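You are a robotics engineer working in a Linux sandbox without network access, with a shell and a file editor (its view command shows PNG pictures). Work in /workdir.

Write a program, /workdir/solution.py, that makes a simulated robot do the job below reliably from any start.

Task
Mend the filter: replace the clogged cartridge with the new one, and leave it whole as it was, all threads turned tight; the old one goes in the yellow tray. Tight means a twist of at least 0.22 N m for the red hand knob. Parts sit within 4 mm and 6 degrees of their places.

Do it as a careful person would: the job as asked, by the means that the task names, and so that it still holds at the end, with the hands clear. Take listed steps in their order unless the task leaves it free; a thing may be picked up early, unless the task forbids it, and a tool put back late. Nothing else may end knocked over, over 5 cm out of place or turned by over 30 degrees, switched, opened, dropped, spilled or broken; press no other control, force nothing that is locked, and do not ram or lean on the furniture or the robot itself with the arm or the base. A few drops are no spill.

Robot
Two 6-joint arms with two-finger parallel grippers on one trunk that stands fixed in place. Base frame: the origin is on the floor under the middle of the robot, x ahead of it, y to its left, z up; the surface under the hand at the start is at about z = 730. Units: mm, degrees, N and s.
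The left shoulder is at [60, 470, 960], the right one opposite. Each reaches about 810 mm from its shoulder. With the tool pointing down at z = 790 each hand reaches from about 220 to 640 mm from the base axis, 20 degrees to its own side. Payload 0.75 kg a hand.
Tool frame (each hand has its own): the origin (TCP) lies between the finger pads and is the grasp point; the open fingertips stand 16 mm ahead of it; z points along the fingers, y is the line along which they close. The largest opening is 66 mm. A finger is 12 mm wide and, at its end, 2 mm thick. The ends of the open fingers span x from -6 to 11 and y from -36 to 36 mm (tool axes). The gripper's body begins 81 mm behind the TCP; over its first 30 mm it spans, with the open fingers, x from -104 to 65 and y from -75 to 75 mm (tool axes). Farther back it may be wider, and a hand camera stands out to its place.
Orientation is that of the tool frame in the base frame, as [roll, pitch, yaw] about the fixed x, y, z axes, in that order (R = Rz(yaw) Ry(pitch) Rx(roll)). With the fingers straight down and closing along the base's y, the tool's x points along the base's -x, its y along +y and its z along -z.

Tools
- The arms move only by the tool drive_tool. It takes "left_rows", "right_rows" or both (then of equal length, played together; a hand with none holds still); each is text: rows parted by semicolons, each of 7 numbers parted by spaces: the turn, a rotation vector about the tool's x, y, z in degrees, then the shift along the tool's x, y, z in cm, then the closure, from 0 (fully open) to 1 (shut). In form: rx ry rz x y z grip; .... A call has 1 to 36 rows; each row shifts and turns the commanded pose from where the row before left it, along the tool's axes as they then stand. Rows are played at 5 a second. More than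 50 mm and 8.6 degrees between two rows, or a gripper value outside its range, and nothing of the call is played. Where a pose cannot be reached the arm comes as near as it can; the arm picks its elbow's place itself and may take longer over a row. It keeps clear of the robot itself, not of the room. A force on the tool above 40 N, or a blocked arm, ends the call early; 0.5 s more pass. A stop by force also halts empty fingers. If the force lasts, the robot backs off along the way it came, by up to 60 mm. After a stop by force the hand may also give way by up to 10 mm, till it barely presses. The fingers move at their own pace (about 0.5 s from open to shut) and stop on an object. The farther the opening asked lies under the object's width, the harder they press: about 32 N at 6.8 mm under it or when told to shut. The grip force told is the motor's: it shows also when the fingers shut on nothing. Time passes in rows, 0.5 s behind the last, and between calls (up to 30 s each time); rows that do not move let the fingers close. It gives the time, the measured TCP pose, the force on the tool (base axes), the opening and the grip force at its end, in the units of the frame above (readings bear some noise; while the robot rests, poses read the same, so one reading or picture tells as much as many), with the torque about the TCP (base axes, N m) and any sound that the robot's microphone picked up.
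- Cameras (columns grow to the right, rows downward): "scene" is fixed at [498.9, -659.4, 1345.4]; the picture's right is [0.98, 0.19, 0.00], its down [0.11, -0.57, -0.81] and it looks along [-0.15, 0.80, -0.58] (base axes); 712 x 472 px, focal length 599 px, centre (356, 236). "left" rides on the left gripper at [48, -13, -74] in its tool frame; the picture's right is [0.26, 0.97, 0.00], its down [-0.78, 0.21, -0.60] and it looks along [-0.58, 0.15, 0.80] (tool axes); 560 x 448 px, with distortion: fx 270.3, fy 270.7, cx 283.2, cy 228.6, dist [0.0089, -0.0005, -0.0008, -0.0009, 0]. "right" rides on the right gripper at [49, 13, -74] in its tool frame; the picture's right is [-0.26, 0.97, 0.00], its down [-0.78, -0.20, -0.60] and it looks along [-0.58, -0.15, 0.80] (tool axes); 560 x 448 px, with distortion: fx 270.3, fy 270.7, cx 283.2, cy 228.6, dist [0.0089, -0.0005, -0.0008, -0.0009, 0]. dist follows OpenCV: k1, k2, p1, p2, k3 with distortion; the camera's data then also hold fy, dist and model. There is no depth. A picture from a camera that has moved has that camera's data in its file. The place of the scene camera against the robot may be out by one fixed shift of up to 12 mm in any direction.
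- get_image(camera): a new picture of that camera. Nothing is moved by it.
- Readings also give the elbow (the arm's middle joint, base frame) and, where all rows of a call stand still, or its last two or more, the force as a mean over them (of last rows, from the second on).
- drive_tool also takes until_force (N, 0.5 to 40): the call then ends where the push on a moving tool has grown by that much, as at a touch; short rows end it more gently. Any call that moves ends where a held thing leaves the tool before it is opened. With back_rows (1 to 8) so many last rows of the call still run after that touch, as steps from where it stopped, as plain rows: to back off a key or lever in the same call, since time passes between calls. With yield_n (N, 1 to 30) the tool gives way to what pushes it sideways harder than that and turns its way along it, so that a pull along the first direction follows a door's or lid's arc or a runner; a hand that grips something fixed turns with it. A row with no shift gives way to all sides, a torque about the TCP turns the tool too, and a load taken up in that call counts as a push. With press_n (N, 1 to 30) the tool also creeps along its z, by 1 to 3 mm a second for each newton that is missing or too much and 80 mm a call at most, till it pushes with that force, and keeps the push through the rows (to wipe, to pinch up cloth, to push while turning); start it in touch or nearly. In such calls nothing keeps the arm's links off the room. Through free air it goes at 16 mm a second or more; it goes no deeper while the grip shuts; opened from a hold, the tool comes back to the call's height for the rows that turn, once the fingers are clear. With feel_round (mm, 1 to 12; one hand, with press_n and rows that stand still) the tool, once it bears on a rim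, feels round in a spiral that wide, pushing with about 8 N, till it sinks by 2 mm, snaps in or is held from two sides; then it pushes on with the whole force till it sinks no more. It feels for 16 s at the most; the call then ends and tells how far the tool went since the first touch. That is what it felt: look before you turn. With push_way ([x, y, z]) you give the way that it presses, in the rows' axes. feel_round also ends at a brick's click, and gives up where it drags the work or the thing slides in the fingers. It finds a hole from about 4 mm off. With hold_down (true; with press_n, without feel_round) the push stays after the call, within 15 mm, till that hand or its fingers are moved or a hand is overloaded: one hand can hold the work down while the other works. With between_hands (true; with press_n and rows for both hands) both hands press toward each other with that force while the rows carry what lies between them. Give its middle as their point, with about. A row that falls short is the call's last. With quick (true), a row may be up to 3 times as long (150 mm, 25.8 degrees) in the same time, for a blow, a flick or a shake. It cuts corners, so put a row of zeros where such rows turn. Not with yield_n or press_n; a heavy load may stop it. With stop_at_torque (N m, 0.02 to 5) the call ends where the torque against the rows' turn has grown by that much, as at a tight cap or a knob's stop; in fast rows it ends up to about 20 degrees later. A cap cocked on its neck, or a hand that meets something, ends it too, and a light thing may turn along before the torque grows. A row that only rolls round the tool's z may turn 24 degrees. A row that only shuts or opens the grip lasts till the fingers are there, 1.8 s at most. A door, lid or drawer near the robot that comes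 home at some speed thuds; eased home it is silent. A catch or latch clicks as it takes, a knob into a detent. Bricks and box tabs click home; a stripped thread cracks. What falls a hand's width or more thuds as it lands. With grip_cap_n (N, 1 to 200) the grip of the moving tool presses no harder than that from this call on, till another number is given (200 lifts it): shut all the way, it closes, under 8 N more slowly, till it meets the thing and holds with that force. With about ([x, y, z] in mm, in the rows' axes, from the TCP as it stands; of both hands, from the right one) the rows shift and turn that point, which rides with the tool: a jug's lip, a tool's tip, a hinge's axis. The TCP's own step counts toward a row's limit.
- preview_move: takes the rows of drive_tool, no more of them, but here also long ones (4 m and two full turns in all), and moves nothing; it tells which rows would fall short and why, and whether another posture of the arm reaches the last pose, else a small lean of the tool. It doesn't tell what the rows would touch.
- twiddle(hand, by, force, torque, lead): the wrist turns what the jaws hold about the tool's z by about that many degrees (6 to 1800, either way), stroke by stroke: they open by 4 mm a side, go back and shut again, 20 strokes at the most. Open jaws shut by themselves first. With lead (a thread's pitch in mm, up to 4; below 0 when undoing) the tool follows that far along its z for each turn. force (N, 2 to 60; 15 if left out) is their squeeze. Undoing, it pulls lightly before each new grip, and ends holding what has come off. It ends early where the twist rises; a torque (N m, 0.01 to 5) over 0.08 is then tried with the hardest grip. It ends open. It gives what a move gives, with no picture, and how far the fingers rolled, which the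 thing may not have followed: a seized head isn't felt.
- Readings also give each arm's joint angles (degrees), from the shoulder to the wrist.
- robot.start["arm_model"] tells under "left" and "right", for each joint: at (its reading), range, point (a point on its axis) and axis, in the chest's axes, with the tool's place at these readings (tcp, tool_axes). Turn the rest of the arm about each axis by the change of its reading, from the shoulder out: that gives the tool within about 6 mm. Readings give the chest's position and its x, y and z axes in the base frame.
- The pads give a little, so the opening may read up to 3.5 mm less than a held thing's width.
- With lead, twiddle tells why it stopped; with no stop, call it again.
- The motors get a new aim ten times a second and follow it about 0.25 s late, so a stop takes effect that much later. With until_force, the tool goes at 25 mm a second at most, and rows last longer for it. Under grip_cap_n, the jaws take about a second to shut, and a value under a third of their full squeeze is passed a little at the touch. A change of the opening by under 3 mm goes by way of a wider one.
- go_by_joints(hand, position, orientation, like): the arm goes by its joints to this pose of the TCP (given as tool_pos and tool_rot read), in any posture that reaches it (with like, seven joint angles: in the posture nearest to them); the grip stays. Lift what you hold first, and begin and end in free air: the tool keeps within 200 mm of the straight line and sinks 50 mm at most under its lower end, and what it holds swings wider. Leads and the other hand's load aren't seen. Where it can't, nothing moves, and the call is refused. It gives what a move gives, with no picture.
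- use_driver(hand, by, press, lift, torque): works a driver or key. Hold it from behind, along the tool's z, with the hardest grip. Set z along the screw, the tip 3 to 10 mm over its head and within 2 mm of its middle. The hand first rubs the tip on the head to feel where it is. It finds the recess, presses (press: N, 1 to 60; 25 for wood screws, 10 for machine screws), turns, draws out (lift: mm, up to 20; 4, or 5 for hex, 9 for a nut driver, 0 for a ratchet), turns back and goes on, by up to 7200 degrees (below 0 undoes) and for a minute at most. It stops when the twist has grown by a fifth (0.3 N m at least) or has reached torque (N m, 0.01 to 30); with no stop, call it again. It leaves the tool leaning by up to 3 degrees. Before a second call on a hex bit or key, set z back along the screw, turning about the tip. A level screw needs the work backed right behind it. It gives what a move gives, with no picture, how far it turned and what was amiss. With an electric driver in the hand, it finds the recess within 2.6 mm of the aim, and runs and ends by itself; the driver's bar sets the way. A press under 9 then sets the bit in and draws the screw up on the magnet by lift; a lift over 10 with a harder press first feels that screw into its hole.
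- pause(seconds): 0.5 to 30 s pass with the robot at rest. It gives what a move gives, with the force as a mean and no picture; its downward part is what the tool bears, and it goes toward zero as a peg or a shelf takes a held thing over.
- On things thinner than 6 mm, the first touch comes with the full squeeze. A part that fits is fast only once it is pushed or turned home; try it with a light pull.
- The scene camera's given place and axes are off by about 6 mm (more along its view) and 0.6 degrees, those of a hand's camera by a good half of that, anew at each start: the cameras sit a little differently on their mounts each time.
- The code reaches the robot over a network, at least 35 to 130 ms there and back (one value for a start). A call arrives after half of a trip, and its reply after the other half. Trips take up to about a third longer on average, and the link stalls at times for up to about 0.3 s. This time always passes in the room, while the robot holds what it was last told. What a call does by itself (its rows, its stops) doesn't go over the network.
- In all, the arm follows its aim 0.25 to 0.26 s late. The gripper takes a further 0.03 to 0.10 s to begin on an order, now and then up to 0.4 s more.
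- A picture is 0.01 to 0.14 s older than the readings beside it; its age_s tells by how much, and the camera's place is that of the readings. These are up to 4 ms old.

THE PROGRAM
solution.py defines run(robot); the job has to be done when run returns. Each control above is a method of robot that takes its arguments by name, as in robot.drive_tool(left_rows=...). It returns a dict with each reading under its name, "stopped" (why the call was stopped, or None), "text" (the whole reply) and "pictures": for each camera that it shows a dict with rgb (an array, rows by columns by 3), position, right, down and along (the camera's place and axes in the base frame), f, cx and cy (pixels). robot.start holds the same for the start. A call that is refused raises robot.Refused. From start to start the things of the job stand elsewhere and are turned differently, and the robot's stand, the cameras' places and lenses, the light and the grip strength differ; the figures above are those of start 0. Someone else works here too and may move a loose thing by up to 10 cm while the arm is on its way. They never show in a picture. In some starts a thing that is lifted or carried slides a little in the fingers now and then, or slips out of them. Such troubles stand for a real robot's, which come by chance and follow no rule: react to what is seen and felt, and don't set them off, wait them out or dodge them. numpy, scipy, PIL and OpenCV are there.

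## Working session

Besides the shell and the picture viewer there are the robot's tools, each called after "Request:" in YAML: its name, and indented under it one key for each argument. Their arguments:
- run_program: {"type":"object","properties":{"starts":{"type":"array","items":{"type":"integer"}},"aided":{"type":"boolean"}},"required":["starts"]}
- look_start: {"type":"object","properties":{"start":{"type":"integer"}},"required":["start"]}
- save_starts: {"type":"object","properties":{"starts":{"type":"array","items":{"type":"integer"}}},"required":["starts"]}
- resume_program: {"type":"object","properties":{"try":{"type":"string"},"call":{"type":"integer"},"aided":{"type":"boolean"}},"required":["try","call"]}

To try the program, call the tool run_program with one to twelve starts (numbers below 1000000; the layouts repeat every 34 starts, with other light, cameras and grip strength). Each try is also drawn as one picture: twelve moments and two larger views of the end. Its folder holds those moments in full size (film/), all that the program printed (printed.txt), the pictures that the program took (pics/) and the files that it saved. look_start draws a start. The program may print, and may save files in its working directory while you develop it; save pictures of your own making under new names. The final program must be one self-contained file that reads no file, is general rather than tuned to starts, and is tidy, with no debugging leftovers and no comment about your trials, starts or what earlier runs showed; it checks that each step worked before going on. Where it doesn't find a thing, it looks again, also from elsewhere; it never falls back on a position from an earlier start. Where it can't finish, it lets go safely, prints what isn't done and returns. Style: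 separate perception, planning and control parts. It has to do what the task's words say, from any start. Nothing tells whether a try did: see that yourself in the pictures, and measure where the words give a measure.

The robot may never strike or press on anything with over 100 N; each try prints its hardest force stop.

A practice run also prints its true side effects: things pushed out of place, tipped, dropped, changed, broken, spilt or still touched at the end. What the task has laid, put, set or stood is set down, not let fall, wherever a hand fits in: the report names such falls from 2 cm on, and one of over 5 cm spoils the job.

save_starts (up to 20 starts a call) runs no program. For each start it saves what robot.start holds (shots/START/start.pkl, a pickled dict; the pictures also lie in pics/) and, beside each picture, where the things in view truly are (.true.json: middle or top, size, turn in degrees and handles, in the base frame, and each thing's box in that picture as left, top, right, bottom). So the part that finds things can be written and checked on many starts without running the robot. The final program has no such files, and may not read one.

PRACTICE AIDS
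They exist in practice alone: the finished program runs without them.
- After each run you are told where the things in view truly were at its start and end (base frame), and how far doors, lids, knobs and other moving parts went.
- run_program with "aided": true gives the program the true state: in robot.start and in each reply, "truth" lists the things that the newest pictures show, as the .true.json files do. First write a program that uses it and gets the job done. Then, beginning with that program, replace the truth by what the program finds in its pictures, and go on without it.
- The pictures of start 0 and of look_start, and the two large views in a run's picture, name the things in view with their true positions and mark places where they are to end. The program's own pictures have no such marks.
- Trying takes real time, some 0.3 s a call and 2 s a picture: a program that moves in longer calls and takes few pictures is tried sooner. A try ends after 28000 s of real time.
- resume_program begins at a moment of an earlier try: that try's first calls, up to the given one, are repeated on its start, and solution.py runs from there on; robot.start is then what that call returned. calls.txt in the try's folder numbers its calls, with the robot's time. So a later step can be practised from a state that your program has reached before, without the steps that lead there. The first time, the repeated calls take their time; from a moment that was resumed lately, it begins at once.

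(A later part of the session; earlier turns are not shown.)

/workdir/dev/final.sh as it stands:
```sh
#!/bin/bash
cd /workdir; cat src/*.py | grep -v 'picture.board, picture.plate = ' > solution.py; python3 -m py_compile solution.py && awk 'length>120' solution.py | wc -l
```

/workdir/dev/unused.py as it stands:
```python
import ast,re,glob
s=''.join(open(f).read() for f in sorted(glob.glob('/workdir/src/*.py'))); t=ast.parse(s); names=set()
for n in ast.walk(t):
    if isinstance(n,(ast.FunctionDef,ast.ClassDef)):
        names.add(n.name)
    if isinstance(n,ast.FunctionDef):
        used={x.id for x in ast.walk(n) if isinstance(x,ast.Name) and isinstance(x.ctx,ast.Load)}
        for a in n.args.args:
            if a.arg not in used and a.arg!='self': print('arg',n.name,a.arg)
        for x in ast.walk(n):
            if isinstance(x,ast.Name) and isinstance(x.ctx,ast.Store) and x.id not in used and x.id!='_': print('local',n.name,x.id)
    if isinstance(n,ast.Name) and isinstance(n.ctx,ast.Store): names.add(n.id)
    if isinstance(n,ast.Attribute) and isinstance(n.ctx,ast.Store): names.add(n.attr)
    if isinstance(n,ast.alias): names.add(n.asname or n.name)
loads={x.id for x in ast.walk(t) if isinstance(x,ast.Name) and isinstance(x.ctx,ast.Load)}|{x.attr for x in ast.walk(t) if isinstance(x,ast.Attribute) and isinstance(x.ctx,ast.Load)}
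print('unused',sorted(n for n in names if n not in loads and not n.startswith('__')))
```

```bash
cd /workdir && cat src/g_job.py
```

```text
# ======================================================================================
# Control: the job
# ======================================================================================

STAND_EDGE = vec(185, 0, 860)           # the upper front edge of the robot's base plate, base frame
PARKING = vec(300, 420, 1030)           # of the left hand, base frame
THREAD_LENGTH, LEAD_IN = 8.0, 3.0
PULL = 15.0                             # a lift that pulls with about as many N at what stays put
BEAR_DOWN = 2.0                         # a push that keeps the knob from lifting the pot as it runs down
TIGHT, TIGHT_ENOUGH = 0.30, 0.25        # the twist aimed at, and the least that is accepted
STROKE_START, STROKE_END = 150.0, 165.0
RETRIES = 4
SURVEY = [vec(x, y, BOARD_Z) for y in (-220, -380, -60, 100, 260, 400) for x in (-80, 110)]
SEEK = [np.zeros(3)] * 2 + [level(angle) for angle in (0, 120, 240, 60, 180, 300)]


class Job:
    """The steps of the repair. The near arm works at the pot; the other one passes cartridges on."""

    def __init__(self, robot):
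        self.robot, self.scene = robot, Scene()
        self.arms = [Arm(robot, side, self.scene) for side in ("left", "right")]
        self.near, self.parked = None, []
        self.handled = None                 # the part that was last reached for

    # ---- looking ---------------------------------------------------------------------

    def find_kit(self):
        data = self.robot.start["pictures"]
        for shift in (vec(-30, 0, 30), vec(0, 40, 0), vec(0, -80, 0)):
            pictures = self.locate_hands(data)
            if all(picture.located for picture in pictures):
                break
            for arm in self.arms:
                arm.move(arm.pose.shifted(shift))
            data = {name: self.robot.get_image(camera=name)["pictures"][name] for name in ("left", "right", "scene")}
        else:
            raise Trouble("the kit's board is not to be seen")
        origin = self.arms[0].kit.p - np.mean([arm.error[3:] for arm in self.arms], axis=0) * (1, 1, 0)
        for arm in self.arms:
            arm.kit, arm.error = Pose(origin), arm.error + np.r_[0, 0, 0, origin - arm.kit.p]
        self.scene.stand = STAND_EDGE - origin
        self.near = min(self.arms, key=lambda arm: norm(to_shoulder(arm, self.scene.pot.p)) + 20 * (arm.side == "left"))
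        self.scene.find_tray(pictures[0])
        self.search(self.scene.new, pictures[1])

    def locate_hands(self, data):
        pictures = [arm.camera.prepare(data[arm.side], arm.width) for arm in self.arms]
        origin = locate_kit(pictures + [Picture(data["scene"])])
        for arm in self.arms:
            arm.place_kit(Pose(origin))
        return [arm.look(data[arm.side]) for arm in self.arms]

    def view(self, target, unlike=None):
        """A picture of a point from above, by the empty hand that has it easiest; or None."""
        plans = {arm: plan_view(self.scene, arm, target, unlike) for arm in self.arms if arm.part is None}
        able = [arm for arm, plan in plans.items() if plan]
        if not able:
            return None
        arm = min(able, key=lambda arm: plans[arm].cost + 15 * (arm in self.parked))
        self.use(arm)
        arm.travel(plans[arm].pose)
        return arm.look()

    def search(self, part, picture):
        """Finds a part that may be anywhere: in this picture or in others, from where it was last outward."""
        scene = self.scene
        last = part.middle if part.pose else SURVEY[0]
        on_stud = part.pose and scene.over_stud(part.pose)
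        below = scene.on_stud(part.seat + part.grip).p if on_stud else vec(*last[:2], BOARD_Z)
        targets = [below, *sorted([*SURVEY, scene.on_stud(STUD_TOP).p], key=lambda target: norm((target - last)[:2]))]
        for picture in filter(None, chain([picture], map(self.view, targets))):
            if part.fitted and scene.find(picture, part):
                return
            guesses = scene.sightings(picture, part)
            for _ in range(2):
                second = guesses and self.view(part.middle_at(guesses[0]), picture.camera.p)
                if not second:
                    break
                further = scene.sightings(second, part)
                if scene.confirm(picture, second, part, guesses + further):
                    return
                picture, guesses = second, further
        raise Trouble(f"the {part.name} is not to be seen")

    def locate(self, part, picture):
        """Finds a part; tells whether the picture showed it where it was expected."""
        expected = self.scene.find(picture, part)
        if not expected:
            self.search(part, picture)
        return expected

    # ---- handling --------------------------------------------------------------------

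    def park(self, arm):
        if arm not in self.parked:
            place = arm.kit.inverse()(PARKING * (1, 1 if arm.side == "left" else -1, 1))
            arm.travel(with_roll(arm, Pose(place, UPSIDE_DOWN), arm.joints[ROLL]))
            self.parked.append(arm)

    def use(self, arm):
        """Clears the bench for this arm."""
        self.park(self.arms[arm is self.arms[0]])
        self.parked = [other for other in self.parked if other is not arm]

    def pick(self, arm, part, plan):
        """Grips a part; tells whether it was still where the plan has it."""
        self.use(arm)
        self.handled = part
        arm.open(plan.opening)
        expected = part.pose
        arm.travel(raised(plan.pose, hover_height(part, part.upright)))
        if not self.locate(part, arm.look()):
            return False
        if norm(part.pose.p - expected.p) > 15 or angle_between(part.pose.axis, expected.axis) > 15:
            return False
        arm.descend(aligned(plan.pose, plan.hold, grasp_place(self.scene, arm, part), part.step), 12)
        self.scene.follow(arm.look(), part)
        self.close_on(arm, part, plan.hold)
        return True

    def close_on(self, arm, part, hold):
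        goal = aligned(arm.pose, hold, grasp_place(self.scene, arm, part), part.step)
        if norm((goal.p - arm.pose.p) * (1, 1, 0.5)) > 12:
            raise Trouble(f"the fingers did not get round the {part.name}")
        arm.settle(goal, across=1.5 if part.fitted else 2)
        if not arm.grip(part):
            raise Trouble(f"the fingers missed the {part.name}")

    def hover(self, arm, place):
        """Brings the held part over a place; gives the picture from there."""
        rise = hover_height(arm.part)
        reach = partial(plan_reach, self.scene, arm, arm.part, place, arm.hold, rise)
        plan = reach() or reach(narrow=True)
        if plan is None:
            raise Trouble(f"the place for the {arm.part.name} is out of reach")
        arm.travel(raised(plan.pose, rise))
        return arm.look()

    def set_down(self, arm, place):
        """Puts the part that hovers over a place down on it; gives the picture after letting go."""
        part = arm.part
        arm.descend(aligned(arm.pose, arm.hold, place).shifted(-5 * EZ), 9, free=False)
        if arm.held_pose.p[2] > place.p[2] + 3:
            arm.lift(-min(arm.held_pose.p[2] - place.p[2] + 4, 10), free=False)
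        if arm.held_pose.p[2] > place.p[2] + 10:
            raise Trouble(f"something is in the way of the {part.name}")
        self.release(arm)
        part.pose = Pose((*part.pose.p[:2], place.p[2]), part.pose.R)
        picture = arm.look()
        self.locate(part, picture)
        if place.axis[2] > 0.9 and not part.upright:
            raise Trouble(f"the {part.name} does not stand where it was put")
        return picture

    def put(self, arm, place):
        if place is None:
            raise Trouble(f"there is no free place for the {arm.part.name}")
        self.hover(arm, place)
        self.set_down(arm, place)

    def stand_aside(self, arm, takers=(), spared=()):
        """Stands the held part on a free place, from which the takers can grasp it too."""
        part = arm.part
        users = [(arm, [arm.hold])] + [(taker, [hold_for(part)]) for taker in takers]
        self.put(arm, free_spot(self.scene, part, users, spared) or free_spot(self.scene, part, users[:1]))

    def release(self, arm):
        """Ends any push, opens the fingers and lifts them off the part."""
        arm.ease_off()
        height = hover_height(arm.part, arm.held_pose.axis[2] > 0.9) + 3 if arm.part else 40
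        arm.open(opening_to_let_go(self.scene, arm) if arm.part else FULL_OPENING)
        arm.move(within_reach(arm, raised(arm.pose, height)))

    def lift_off(self, arm):
        """Lifts the held part clear of what it stands on, or of the stud."""
        part = arm.part
        on_stud = norm((part.middle_at(arm.held_pose) - self.scene.pot.p)[:2]) < POT_BODY[0] + 5
        height = self.scene.on_stud(OVER_STUD).p[2] - arm.held_pose.p[2] if on_stud else 30
        goal = arm.pose.shifted(max(height, 0) * EZ)
        arm.move(goal, 14, free=not on_stud)
        if arm.pose.p[2] < goal.p[2] - 8:
            arm.move(goal.shifted(8 * EZ))
        if arm.pose.p[2] < goal.p[2] - 10:
            raise Trouble(f"the {part.name} does not come up")
        part.fitted = False

    def pass_on(self, part, taker):
        """Takes a loose part one step toward standing upright where the taker can grasp it."""
        arm = next((arm for arm in self.arms if arm.part is part), None)
        if arm is None:
            plans = {arm: plan_any_grasp(self.scene, arm, part) for arm in self.arms}
            if not any(plans.values()):
                raise Trouble(f"the {part.name} is out of reach")
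            arm = min(filter(plans.get, self.arms), key=lambda arm: plans[arm].cost)
            if not self.pick(arm, part, plans[arm]):
                return
            self.lift_off(arm)
        turned = part.end_for_end(arm.hold)
        other_end = part is self.scene.old and turned.axis[2] < arm.hold.axis[2]    # the old one may stand on either
        place = None if other_end else better_rest(self.scene, arm, taker)
        if place is None and part.reversible:
            arm.hold = turned
            place = better_rest(self.scene, arm, taker)
        self.put(arm, place)

    def fetch(self, part, arm):
        """Ends with the part lifted in this arm's fingers, held so that it can be fitted."""
        for _ in range(12):
            if arm.part is part and angle_between(arm.hold.axis, hold_for(part).axis) < 12:
                return
            plan = None if any(other.part is part for other in self.arms) else plan_grasp(self.scene, arm, part)
            if plan is None and part.fitted:
                raise Trouble(f"the {part.name} is out of reach")
            if plan is None:
                self.pass_on(part, arm)
            elif self.pick(arm, part, plan):
                if part.fitted and part is self.scene.knob:
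                    self.unscrew(arm)
                self.lift_off(arm)
        raise Trouble(f"the {part.name} could not be picked up")

    # ---- the stud --------------------------------------------------------------------

    def bring_over_stud(self, arm):
        part, scene = arm.part, self.scene
        for _ in range(3):
            over = slanted(scene, arm, part, scene.on_stud(OVER_STUD), part.bore)
            seat = Pose(scene.on_stud(part.seat).p, over.R)
            plan = plan_reach(scene, arm, part, seat, arm.hold, OVER_STUD - part.seat)
            if plan is None:
                raise Trouble("the stud is out of reach")
            pose = with_roll(arm, plan.pose, STROKE_END) if part is scene.knob else plan.pose
            arm.travel(aligned(pose, arm.hold, over))
            scene.find_pot(arm.look())
            if norm(scene.on_stud(OVER_STUD).p - over.p) < 10:
                return
        raise Trouble("the pot does not stay in its place")

    def thread_on(self, arm, offset, across, depth):
        """Lowers the held part to `depth` under the stud's tip, aiming off by `offset`; gives how far it has sunk."""
        part, scene = arm.part, self.scene
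        entry = (STUD_TOP - part.bore) * EZ

        def ready(stud):
            place = slanted(scene, arm, part, stud.shifted(entry + offset), part.bore)
            return arm.above(aligned(arm.pose, arm.hold, place), 5)

        if abs(arm.held_pose.p[2] - BOARD_Z - entry[2] - 5) > 3:
            arm.move(ready(scene.on_stud(0)), 12)
        arm.settle(ready(scene.find_stud(arm.look())), arm.hold(part.bore * EZ), across)
        arm.lift(BOARD_Z + entry[2] - depth - arm.held_pose.p[2], free=False)
        return BOARD_Z + entry[2] - arm.held_pose.p[2]

    def draw_off(self, arm):
        """Lifts the held part just over the stud's tip."""
        arm.lift(BOARD_Z + STUD_TOP - arm.part.bore + 5 - arm.held_pose.p[2])

    def fit(self, part):
        """Puts the cartridge or the hood over the stud and down on its seat."""
        arm, scene = self.near, self.scene
        if part.fitted and not part.fallen and abs(scene.rise(part)) < 3:
            return
        self.fetch(part, arm)
        self.bring_over_stud(arm)
        for offset in SEEK:
            if self.thread_on(arm, 3 * offset, across=1.2, depth=15) > 6:
                break
            self.draw_off(arm)
        else:
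            raise Trouble(f"the {part.name} does not go over the stud")
        for lean in (0, 2, -2):
            seat = scene.on_stud(part.seat - 4)
            arm.move(aligned(arm.pose, arm.hold, Pose(seat.p, turn(lean * arm.pose.R[:, 1]))), 10, free=False)
            if scene.rise(part, arm.held_pose) < 4:
                break
            arm.lift(10)
            arm.look()
        else:
            raise Trouble(f"the {part.name} does not go down on its seat")
        part.fitted = True
        self.release(arm)
        picture = arm.look()
        if not scene.find(picture, part) or not part.fitted or abs(scene.rise(part)) > 3:
            raise Trouble(f"the {part.name} does not sit right")
        scene.find_stud(picture)

    # ---- the knob's thread -----------------------------------------------------------

    def regrip(self, arm, roll):
        """Lets go of the knob on its stud, turns the hand to about this roll and grips again.

        Gives the twist that the empty hand reads after that turn: the friction of its joint.
        """
        knob = self.scene.knob
        hold = hold_for(knob)
        arm.open(52)
        arm.roll_to(arm.solve(aligned(with_roll(arm, arm.pose, roll), hold, knob.pose, knob.step))[0][ROLL])
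        friction = arm.twist
        if not self.scene.find(arm.look(), knob) or not knob.fitted:
            raise Trouble("the knob is not to be seen on its stud")
        self.close_on(arm, knob, hold)
        return friction

    def comes_free(self, arm):
        """Pulls lightly at the knob."""
        before = arm.pose.p[2]
        arm.lift(PULL, free=False)
        if arm.pose.p[2] > before + PULL / 5:
            return True
        arm.ease_off()
        return False

    def unscrew(self, arm):
        knob = self.scene.knob
        for _ in range(14):
            if arm.joints[ROLL] > 0:
                self.regrip(arm, -STROKE_START)
            arm.roll_to(STROKE_END)
            if self.scene.rise(knob, arm.held_pose) > THREAD_LENGTH - 3 and self.comes_free(arm):
                return
        raise Trouble("the knob does not come off")

    def start_thread(self, arm):
        """Sets the held knob on the stud and gives it its first turn."""
        self.bring_over_stud(arm)
        least = 0
        for offset in SEEK:
            sunk = self.thread_on(arm, 1.8 * offset, across=0.7, depth=8)
            least = min(least, sunk)
            if least + 1.3 < sunk < LEAD_IN + 2.5:
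                arm.roll_to(-STROKE_END, grip=LIGHT_GRIP)
                if not self.comes_free(arm):
                    arm.part.fitted = True
                    return
            self.draw_off(arm)
            arm.roll_to(STROKE_END)
        self.lift_off(arm)
        self.stand_aside(arm)
        raise Trouble("the knob does not take the thread")

    def tighten(self, arm, friction):
        """Turns the seated knob on in small steps; tells whether it has become tight."""
        fingertips = arm.pose(hand_points(round(arm.width)))[:, 2].min()
        if fingertips < self.scene.on_stud(arm.part.seat).p[2] + 1:     # rubbing on the hood would pass for a twist
            return False
        twists = [0.0]
        while len(twists) < 25 and arm.aim[ROLL] > 2 - FULL_ROLL:
            arm.roll_to(arm.aim[ROLL] - 2)
            twists.append(arm.twist - friction)
            if np.mean(twists[-2:]) > TIGHT or (len(twists) > 4 and max(twists) < 0.12):
                break
        means = np.convolve(twists, np.full(3, 1 / 3))
        return np.mean(twists[-2:]) > TIGHT or (len(twists) == 25 and means.max() > TIGHT_ENOUGH)

    def run_down(self, arm):
        """Turns the knob down its thread, stroke by stroke, and then tight."""
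        frictions, rises = [], []
        for _ in range(16):
            frictions.append(-self.regrip(arm, STROKE_START))
            rises.append(self.scene.rise(self.scene.knob))
            if len(rises) > 3 and rises[-1] > max(3, rises[-4] - 1):
                self.unscrew(arm)
                self.lift_off(arm)
                raise Trouble("the knob does not run down its thread")
            seating = rises[-1] < 2.3
            if seating and angle_between(arm.pose.axis, -EZ) < 2.5:     # a slanted hand would slide down the knob
                arm.lift(-BEAR_DOWN, free=False)
            if arm.roll_to(-STROKE_END, 5 if seating else 23, grip=LIGHT_GRIP, stop_at_torque=0.1):
                arm.ease_off()
            elif rises[-1] < 3 and self.tighten(arm, np.clip(np.mean(frictions), 0, 0.15)):
                return
        raise Trouble("the knob does not get tight")

    # ---- the steps -------------------------------------------------------------------

    def stand_up_new(self):
        """Stands a toppled new cartridge up while the mat is still clear, if it can be reached now."""
        new = self.scene.new
        for _ in range(5):
            if any(arm.part is new or (not new.upright and plan_any_grasp(self.scene, arm, new)) for arm in self.arms):
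                self.pass_on(new, self.near)

    def spare_places(self, part):
        """The places that have to stay free when this part is put aside."""
        scene, spared = self.scene, []
        if part is not scene.old and (self.near is not self.arms[0] or not plan_grasp(scene, self.near, scene.new)):
            users = [(arm, [hold_for(scene.old)]) for arm in self.arms]
            spared.append((scene.old, free_spot(scene, scene.old, users)))
        if part is scene.knob:
            users = [(self.near, [hold_for(scene.hood)])]
            spared.append((scene.hood, free_spot(scene, scene.hood, users, spared)))
        return spared

    def take_off(self, part, takers=()):
        if part.fitted or part.fallen or self.near.part is part:
            self.fetch(part, self.near)
            self.stand_aside(self.near, takers, self.spare_places(part))

    def discard_old(self):
        old, scene, left = self.scene.old, self.scene, self.arms[0]
        if self.near is not left and (old.fitted or self.near.part is old):
            self.take_off(old, [left])
        again, old.fallen = old.fallen and plan_any_grasp(scene, left, old), False
        if again or left.part is old or not in_tray(old.middle, scene.tray, 15):
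            self.fetch(old, left)
            for _ in range(3):
                place = Pose((*scene.tray.p[:2], TRAY_FLOOR))
                scene.find_tray(self.hover(left, place))
                if in_tray(place.p, scene.tray, old.radius + 15):
                    break
            scene.find_tray(self.set_down(left, place))
        if not in_tray(old.middle, scene.tray, 15):
            raise Trouble("the old cartridge is not in the tray")

    def screw_on_knob(self):
        arm, scene, knob = self.near, self.scene, self.scene.knob
        if knob.fitted:
            plan = plan_grasp(scene, arm, knob)
            if plan is None or not self.pick(arm, knob, plan):
                raise Trouble("the knob could not be gripped")
            if self.comes_free(arm):
                self.lift_off(arm)
        if not knob.fitted:
            self.fetch(knob, arm)
            self.start_thread(arm)
        self.run_down(arm)
        self.release(arm)
        if not scene.find(arm.look(), knob) or not knob.fitted or scene.rise(knob) > 3:
            raise Trouble("the knob does not sit on the hood")

    def clear_hands(self):
        """Ends with both hands far from the things, if it can be with one camera on the filter."""
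        if not self.view(self.scene.on_stud(STUD_TOP).p):
            for arm in self.arms:
                self.park(arm)

    def steps(self):
        scene = self.scene
        return [
            ("find the kit", self.find_kit),
            ("stand up the new cartridge", self.stand_up_new),
            ("take off the knob", lambda: self.take_off(scene.knob)),
            ("take off the hood", lambda: self.take_off(scene.hood)),
            ("put the old cartridge in the tray", self.discard_old),
            ("fit the new cartridge", lambda: self.fit(scene.new)),
            ("fit the hood", lambda: self.fit(scene.hood)),
            ("screw on the knob", self.screw_on_knob),
            ("clear the hands", self.clear_hands),
        ]

    # ---- when a step fails -----------------------------------------------------------

    def come_clear(self):
        """Ends all pushing, and lifts the hands, with any loose part in them, clear of the things."""
        for arm in self.arms:
            if arm.part and not arm.part.fitted:
                arm.ease_off()
                self.lift_off(arm)
            elif arm not in self.parked:
                self.release(arm)

    def recover(self):
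        """Gets ready to try a step again."""
        if self.near is None:
            return
        self.come_clear()
        for arm in [arm for arm in self.arms if arm not in self.parked][:1]:
            picture = arm.look()
            self.scene.find_pot(picture)
            if self.handled and arm.part is None:
                self.locate(self.handled, picture)

    def give_up(self):
        """Stands down what is held and clears the hands, as far as that works."""
        actions = [self.come_clear]
        actions += [lambda arm=arm: arm.part and self.stand_aside(arm) for arm in self.arms]
        actions += [lambda arm=arm: arm.part and self.lower_and_let_go(arm) for arm in self.arms]
        for action in [*actions, self.clear_hands] if self.near else []:
            attempt(self.robot, "letting go", action)

    def lower_and_let_go(self, arm):
        """Lowers the held part on whatever is under it and lets go."""
        arm.move(arm.pose.shifted((BENCH_Z - arm.held_pose.p[2]) * EZ), 5, until_force=12)
        self.release(arm)


def attempt(robot, name, *actions):
    """Does the actions one after another; tells whether they all worked."""
    try:
        for action in actions:
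            action()
    except (Trouble, robot.Refused) as trouble:
        print(f"{name}: {trouble}")
        return False
    return True


def run(robot):
    job = Job(robot)
    steps = job.steps()
    for index, (name, step) in enumerate(steps):
        if not (attempt(robot, name, step) or any(attempt(robot, name, job.recover, step) for _ in range(RETRIES))):
            job.give_up()
            print("Not done:", "; ".join(name for name, _ in steps[index:]))
            return
    print("The filter is mended and the old cartridge is in the tray.")
```

```bash
cd /workdir && cat src/f_control.py && cat src/a_head.py
```

```text
# ======================================================================================
# Control: one arm
# ======================================================================================

JOINT_SAG = vec(0, -0.9, 0.2, 0, -0.2, 0)             # how far a joint at rest trails its aim
JOINT_SLACK = vec(0.1, 1.05, 0.36, 0.1, 0.17, 0.15)   # how much farther when it has to move
JOINT_DOUBT, TOOL_DOUBT = spread(1.5, 2, 3, 3.5, 3.5, 3.5), 6.0
KIT_DOUBT = spread(0.4, 0.4, 0.4, 15, 15, 2)
FIRM_GRIP, LIGHT_GRIP = 32, 14          # a light grip lets the turning knob wobble, so the pot is not rocked
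SQUEEZE = 11                            # the firm grip needs an opening this far under a part's width

# What a picture tells: the poses of tool and pot, the joints' offsets, and the Matches of board, plate and both.
Fix = namedtuple("Fix", "tool pot offsets covariance board plate both")


class Slipped(Trouble):
    """The held part has left the fingers."""


class Arm:
    """Moves one hand to poses in the kit frame.

    Each joint's reading is off by a fixed angle, and the hand beyond that by a slowly changing
    turn and shift; every picture of the hand's camera refines both. Sag and friction are
    learnt and made up joint by joint.
    """

    def __init__(self, robot, side, scene):
        self.robot, self.side, self.scene = robot, side, scene
        self.kinematics = Kinematics(robot.start, side)
        self.sag, self.slack = JOINT_SAG.copy(), JOINT_SLACK.copy()
        self.opening = FULL_OPENING
        self.part = self.hold = None
        self._take(robot.start)
        self.place_kit(Pose())
        self.aim = self.looked_from = self.joints
        self.camera = HandCamera(self.read.inverse() @ Picture(robot.start["pictures"][side]).told)

    def place_kit(self, kit):
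        """Takes the kit frame to be roughly at this pose in the base frame."""
        shifts = self.kinematics.velocities(self.joints)[1][3:] / TOOL_DOUBT
        self.kit, self.offsets, self.error = kit, np.zeros(6), np.zeros(6)
        self.covariance = block_diag(np.linalg.inv(np.linalg.inv(JOINT_DOUBT) + shifts.T @ shifts), KIT_DOUBT)

    def _take(self, reply):
        def reading(name):
            return np.array(reply[f"{self.side}_{name}"], float)

        self.read = Pose(reading("tool_pos"), Rotation.from_euler("xyz", reading("tool_rot"), degrees=True).as_matrix())
        self.joints, _ = self.kinematics.inverse(self.read, self.kinematics.angles(reading("joint angles")))
        self.width, self.force, self.torque = float(reading("width")), reading("force"), reading("torque")

    def pose_at(self, q):
        """The tool's true pose in the kit frame at these readings."""
        return (self.kit.inverse() @ self.kinematics.forward(q + self.offsets)).nudged(self.error)

    def in_base(self, pose):
        return self.kit @ pose.nudged(-self.error)

    @property
    def pose(self):
        return self.pose_at(self.joints)

    @property
    def held_pose(self):
        return self.pose @ self.hold

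    @property
    def twist(self):
        """The torque that the held thing sets against being screwed in."""
        return float(-self.torque @ self.read.axis)

    def solve(self, pose, seed=None):
        """The joint angles for a pose and their miss; given a seed, the last joint stays on its side.

        Near its full reach the hand leans outward a little, so that the elbow stays bent.
        """
        pose = Pose(pose.p, outward_lean(self, pose, CALM_REACH, 3) @ pose.R)
        q, miss = self.kinematics.inverse(self.in_base(pose), (self.joints if seed is None else seed) + self.offsets)
        q -= self.offsets
        if seed is not None:
            q[ROLL] = seed[ROLL] + wrapped(q[ROLL] - seed[ROLL])
        q[ROLL] = np.clip(q[ROLL], -FULL_ROLL, FULL_ROLL)
        return q, miss

    def _play(self, steps, grip=FIRM_GRIP, **options):
        """Plays rows, each a turn and a shift in mm along the tool's axes; tells whether they all ran."""
        closure = 1 - self.opening / FULL_OPENING
        for first in range(0, len(steps), 36):
            rows = "; ".join(" ".join(f"{value:.4f}" for value in (*step[:3], *(step[3:] / 10), closure))
                             for step in steps[first:first + 36])
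            reply = self.robot.drive_tool(**{f"{self.side}_rows": rows}, grip_cap_n=grip, **options)
            self._take(reply)
            ended = reply["stopped"] or "out of reach" in reply["text"]
            if ended:
                self.aim = self.joints if reply["stopped"] else self.joints + self.sag
                break
        if self.part and (self.width < self.opening + 3 or "left the tool" in reply["text"]):
            part, self.part = self.part, None
            if not part.fitted:
                part.pose, part.fallen = self.pose @ self.hold, True
            raise Slipped(f"the {part.name} slipped out of the fingers")
        return not ended

    def _steps(self, aims):
        """The rows that lead through the joint aims."""
        steps = []
        for aim in aims:
            a, b = self.kinematics.forward(self.aim), self.kinematics.forward(aim)
            twist = a.twist_to(b)
            count = int(max(norm(twist[3:]) / 48, norm(twist[:3]) / 8.4)) + 1
            poses = [a.nudged(twist * k / count) for k in range(count + 1)]
            steps += [np.r_[rotvec(c.R.T @ d.R), c.R.T @ (d.p - c.p)] for c, d in zip(poses, poses[1:])]
            self.aim = aim
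        return steps

    def follow(self, path, free=True, **options):
        """Drives through a list of joint angles. A free move ends with the joints eased off."""
        start, reached, way, aims = self.joints, self.joints, np.zeros(6), []
        for q in path:
            moves = abs(q - reached) > 0.04
            way, reached = np.where(moves, np.sign(q - reached), way), np.where(moves, q, reached)
            aims.append(np.where(way != 0, reached + self.sag + way * self.slack, self.aim))
        aims += [aims[-1]] * 2 + [aims[-1] - way * self.slack] * free
        done = self._play(self._steps(aims), **options)
        miss, far = (self.joints - reached) * abs(way), abs(reached - start) > 3
        if done and free and abs(miss).max() < 4:
            self.sag = self.sag - np.where(far, 0.7, 0.45) * miss
            change = -np.where(far, 0.1, 0.2) * way * np.clip(miss, -0.6, 0.6)
            self.slack = np.clip(self.slack + change, 0.3 * JOINT_SLACK, 2.5 * JOINT_SLACK)
        return done

    def ease_off(self):
        """Ends any push or pull."""
        self._play(self._steps([self.joints + self.sag]))

    def travel(self, goal):
        if not self.follow(route(self.scene, self, goal)):
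            raise Trouble("the arm was stopped on its way")

    def move(self, goal, speed=20, **options):
        return self.follow(straight_path(self, goal, speed), **options)

    def descend(self, goal, speed, **options):
        """Moves down to a pose from straight above it."""
        above = raised(goal, self.pose.p[2] - goal.p[2])
        if norm(above.p - self.pose.p) > 4:
            self.move(above)
        self.move(goal, speed, **options)

    def settle(self, goal, point=(0, 0, 0), across=0.8, height=2.5):
        """Closes in on a nearby pose; the last millimetres of a point of the tool are left to the wrist."""
        for _ in range(6):
            off, q = goal(point) - self.pose(point), self.joints.copy()
            if norm(off[:2]) > 3 or abs(off[2]) > height or norm(self.pose.twist_to(goal)[:3]) > 1.2:
                q = self.solve(goal, q)[0]
            elif norm(off[:2]) > across:
                q[FOREARM:ROLL] += np.linalg.solve(self.kinematics.velocities(q, point)[1][3:5, FOREARM:ROLL], off[:2])
            else:
                break
            self.follow([q])

    def lifted(self, height, q=None):
        """The joint angles with the hand lifted by the shoulder alone, which keeps its aim best."""
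        q = (self.joints if q is None else q).copy()
        q[SHOULDER] += height / self.kinematics.velocities(q)[1][5, SHOULDER]
        return q

    def above(self, goal, height):
        return self.pose_at(self.lifted(height, self.solve(goal, self.joints)[0]))

    def lift(self, height, **options):
        count = int(abs(height) / 4) + 1
        return self.follow([self.lifted(height * (k + 1) / count) for k in range(count)], **options)

    def roll_to(self, angle, speed=23, **options):
        """Turns the last joint alone, `speed` degrees a row."""
        way = angle - self.aim[ROLL]
        count = int(abs(way) / speed) + 1
        self.aim = np.r_[self.aim[:ROLL], angle]
        return self._play([vec(0, 0, -way / count, 0, 0, 0)] * count + [np.zeros(6)], **options)

    def open(self, width=FULL_OPENING):
        if self.part:
            self.part.pose, self.part.fallen = self.held_pose, False
        self.part, self.opening = None, width
        if abs(self.width - width) > 1:
            self._play([np.zeros(6)] * 2)

    def grip(self, part):
        """Shuts the fingers on a part that lies between them; tells whether they met it."""
        self.opening = part.width - SQUEEZE
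        self._play([np.zeros(6)] * 3)
        if abs(self.width - part.width) > 5:
            return False
        hold = self.pose.inverse() @ part.pose
        pivot = hold.inverse().p * EZ
        centred = Pose(hold(pivot) * (1, 0, 1), turn_onto(hold.axis, unit(hold.axis * (1, 0, 1))) @ hold.R)
        self.part, self.hold = part, centred @ Pose(-pivot)
        return True

    def _fix(self, picture, angle, shift):
        """What a picture tells of the hand and the pot if the hand may have drifted by this angle and shift."""
        covariance = self.covariance + spread(*[0] * 6, *[angle] * 3, *[shift] * 3)
        effect = np.hstack([self.kinematics.velocities(self.joints + self.offsets)[1], np.eye(6)])
        prior = Estimate(self.pose, effect @ covariance @ effect.T)
        pot = Estimate(self.scene.pot, spread(0.01, 0.01, 1.5, 0.8, 0.8, 0.01))
        (tool, pot), (board, plate) = self.camera.locate(picture, prior, pot)
        gain = covariance @ effect.T @ np.linalg.inv(prior.covariance)
        offsets = self.offsets + gain[:6] @ prior.pose.twist_to(tool.pose)
        covariance = covariance - gain @ (prior.covariance - tool.covariance) @ gain.T
        return Fix(tool.pose, pot.pose, offsets, covariance, board, plate, board + plate)

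    def look(self, data=None):
        """Takes a picture, and corrects by it the poses of the hand, the pot and the held part."""
        picture = self.camera.prepare(data or self.robot.get_image(camera=self.side)["pictures"][self.side], self.width)
        if self.part:
            self.hold = self.camera.measure_hold(picture, self.part, self.hold) or self.hold
        moved = abs(self.joints - self.looked_from)
        drift = min(norm(moved[:ROLL]) / 20 + moved[ROLL] / 400, 3)
        fix = self._fix(picture, 0.06 + 0.3 * drift, 0.2 + drift)
        if fix.both.tried >= 45 and fix.both.share < 0.6:
            wide = self._fix(picture, 3, 10)
            fix = wide if wide.both.count >= 45 and wide.both.share > 0.75 else fix
        picture.located = fix.both.count >= 28 and fix.board.share > 0.35
        picture.board, picture.plate = fix.board, fix.plate
        if picture.located:
            self.offsets, self.covariance, self.looked_from = fix.offsets, fix.covariance, self.joints
            self.error = self.error + self.pose.twist_to(fix.tool)
            if fix.plate.count >= 12:
                self.scene.move_pot(fix.pot)
        picture.camera = self.pose @ self.camera.mount
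        if picture.located:
            self.camera.balance(picture)
        return picture


"""Replace the clogged cartridge of the dust filter and close the filter again.

All places are given in the kit frame: its origin lies on the floor under the filter's
stud, x points across the board to the wall, y along the board to the tray, z up.
Units are mm, degrees, N and N m.
"""
from collections import namedtuple
from functools import lru_cache, partial
from itertools import chain, product, takewhile

import cv2
import numpy as np
from scipy.linalg import block_diag
from scipy.ndimage import gaussian_filter1d
from scipy.spatial.transform import Rotation

# ======================================================================================
# Geometry
# ======================================================================================

EX, EY, EZ = np.eye(3)
UPSIDE_DOWN = np.diag([-1.0, 1.0, -1.0])
SWIVEL, SHOULDER, ELBOW, FOREARM, WRIST, ROLL = range(6)


def vec(*values):
    return np.array(values, float)


def norm(v):
    return np.linalg.norm(v, axis=-1)


def unit(v):
    v = np.asarray(v, float)
    return v / (norm(v)[..., None] + 1e-12)


def turn(rotvec):
    return Rotation.from_rotvec(np.asarray(rotvec, float), degrees=True).as_matrix()


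def rotvec(matrix):
    return Rotation.from_matrix(matrix).as_rotvec(degrees=True)


def turn_onto(a, b):
    """The smallest rotation that takes direction a to direction b."""
    axis = np.cross(a, b)
    return turn(unit(axis) * np.degrees(np.arctan2(norm(axis), np.dot(a, b))))


def level(angle):
    """The level unit vector at this angle from x."""
    return vec(np.cos(np.radians(angle)), np.sin(np.radians(angle)), 0)


def bearing(v):
    return float(np.degrees(np.arctan2(v[1], v[0])))


def wrapped(angle, period=360):
    return (angle + period / 2) % period - period / 2


def angle_between(a, b):
    return float(np.degrees(np.arctan2(norm(np.cross(a, b)), np.dot(a, b))))


class Pose:
    """A rigid transform; `a @ b` chains two of them, `a(points)` maps points."""

    def __init__(self, p=(0, 0, 0), R=None):
        self.p = np.array(p, float)
        self.R = np.eye(3) if R is None else np.array(R, float)

    def __matmul__(self, other):
        return Pose(self.p + self.R @ other.p, self.R @ other.R)

    def __call__(self, points):
        return np.asarray(points, float) @ self.R.T + self.p

    @property
    def axis(self):
        return self.R[:, 2]

    def inverse(self):
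        return Pose(-self.R.T @ self.p, self.R.T)

    def shifted(self, step):
        return Pose(self.p + step, self.R)

    def nudged(self, twist):
        """Turned about its own origin by twist[:3] and shifted by twist[3:]."""
        return Pose(self.p + twist[3:6], turn(twist[:3]) @ self.R)

    def spun(self, angle):
        """Turned about its own z."""
        return Pose(self.p, self.R @ turn(angle * EZ))

    def twist_to(self, other):
        return np.r_[rotvec(other.R @ self.R.T), other.p - self.p]


class Kinematics:
    """One arm's six joints, from the robot's own arm model, in the base frame.

    On either arm the last joint's angle is counted so that it grows as a screw is undone.
    """

    def __init__(self, start, side):
        model = start["arm_model"][side]
        chest = Pose(start["chest position"], np.array(start["chest axes"]).T)
        tool_axes = Rotation.from_matrix(np.array(model["tool_axes"]).T).as_matrix()
        self.tool = chest @ Pose(model["tcp"], tool_axes)
        self.joints = [i for i, (lo, hi) in enumerate(model["range"]) if hi > lo]
        axes = unit(np.array(model["axis"])[self.joints] @ chest.R.T)
        self.signs = np.r_[np.ones(ROLL), -np.sign(axes[ROLL] @ self.tool.axis)]
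        self.axes = axes * self.signs[:, None]
        self.rest = self.angles(model["at"])
        self.limits = np.sort(np.array(model["range"], float)[self.joints] * self.signs[:, None])
        self.points = chest(model["point"])[self.joints]
        self.shoulder = self.points[SHOULDER]

    def angles(self, readings):
        return np.array(readings, float)[self.joints] * self.signs

    def chain(self, q):
        """The tool's pose, and each joint's axis and a point on it."""
        R, t, axes, points = np.eye(3), np.zeros(3), [], []
        for Q, axis, point in zip(turn(self.axes * (q - self.rest)[:, None]), self.axes, self.points):
            axes.append(R @ axis)
            points.append(R @ point + t)
            R, t = R @ Q, t + R @ (point - Q @ point)
        return Pose(t, R) @ self.tool, np.array(axes), np.array(points)

    def forward(self, q):
        return self.chain(q)[0]

    def velocities(self, q, point=(0, 0, 0)):
        """The tool's turn and the shift of a point in its frame for one degree of each joint."""
        pose, axes, points = self.chain(q)
        return pose, np.vstack([axes.T, np.radians(np.cross(axes, pose(point) - points)).T])

    def inverse(self, goal, q):
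        """The joint angles near q that come closest to the goal, and by how much they miss it."""
        weight, q = vec(4, 4, 4, 1, 1, 1), q.copy()
        pose, J = self.velocities(q)
        q[ROLL] += rotvec(goal.R @ (turn_onto(pose.axis, goal.axis) @ pose.R).T) @ J[:3, ROLL]
        for _ in range(40):
            pose, J = self.velocities(q)
            error, J = pose.twist_to(goal) * weight, J * weight[:, None]
            step = np.linalg.solve(J.T @ J + np.eye(6) * (0.01 + 0.01 * norm(error)), J.T @ error)
            q, before = q + step * min(1, 15 / (abs(step).max() + 1e-9)), q
            q[:ROLL] = np.clip(q[:ROLL], *self.limits[:ROLL].T)
            if abs(q - before).max() < 2e-3:
                break
        if q[WRIST] < 0:
            q[FOREARM:] = wrapped(q[FOREARM] + 180), -q[WRIST], q[ROLL] + 180
        q[ROLL] = wrapped(q[ROLL])
        return q, float(norm(error))
```

```bash
cd /workdir && dev/final.sh && python3 dev/unused.py; cp solution.py dev/final_042.py; python3 -c "print([(s,s%34) for s in range(442,454)])"
```

```text
0
arg finger_edges eye
unused ['ELBOW', 'SWIVEL', '_', 'force', 'run']
[(442, 0), (443, 1), (444, 2), (445, 3), (446, 4), (447, 5), (448, 6), (449, 7), (450, 8), (451, 9), (452, 10), (453, 11)]
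```

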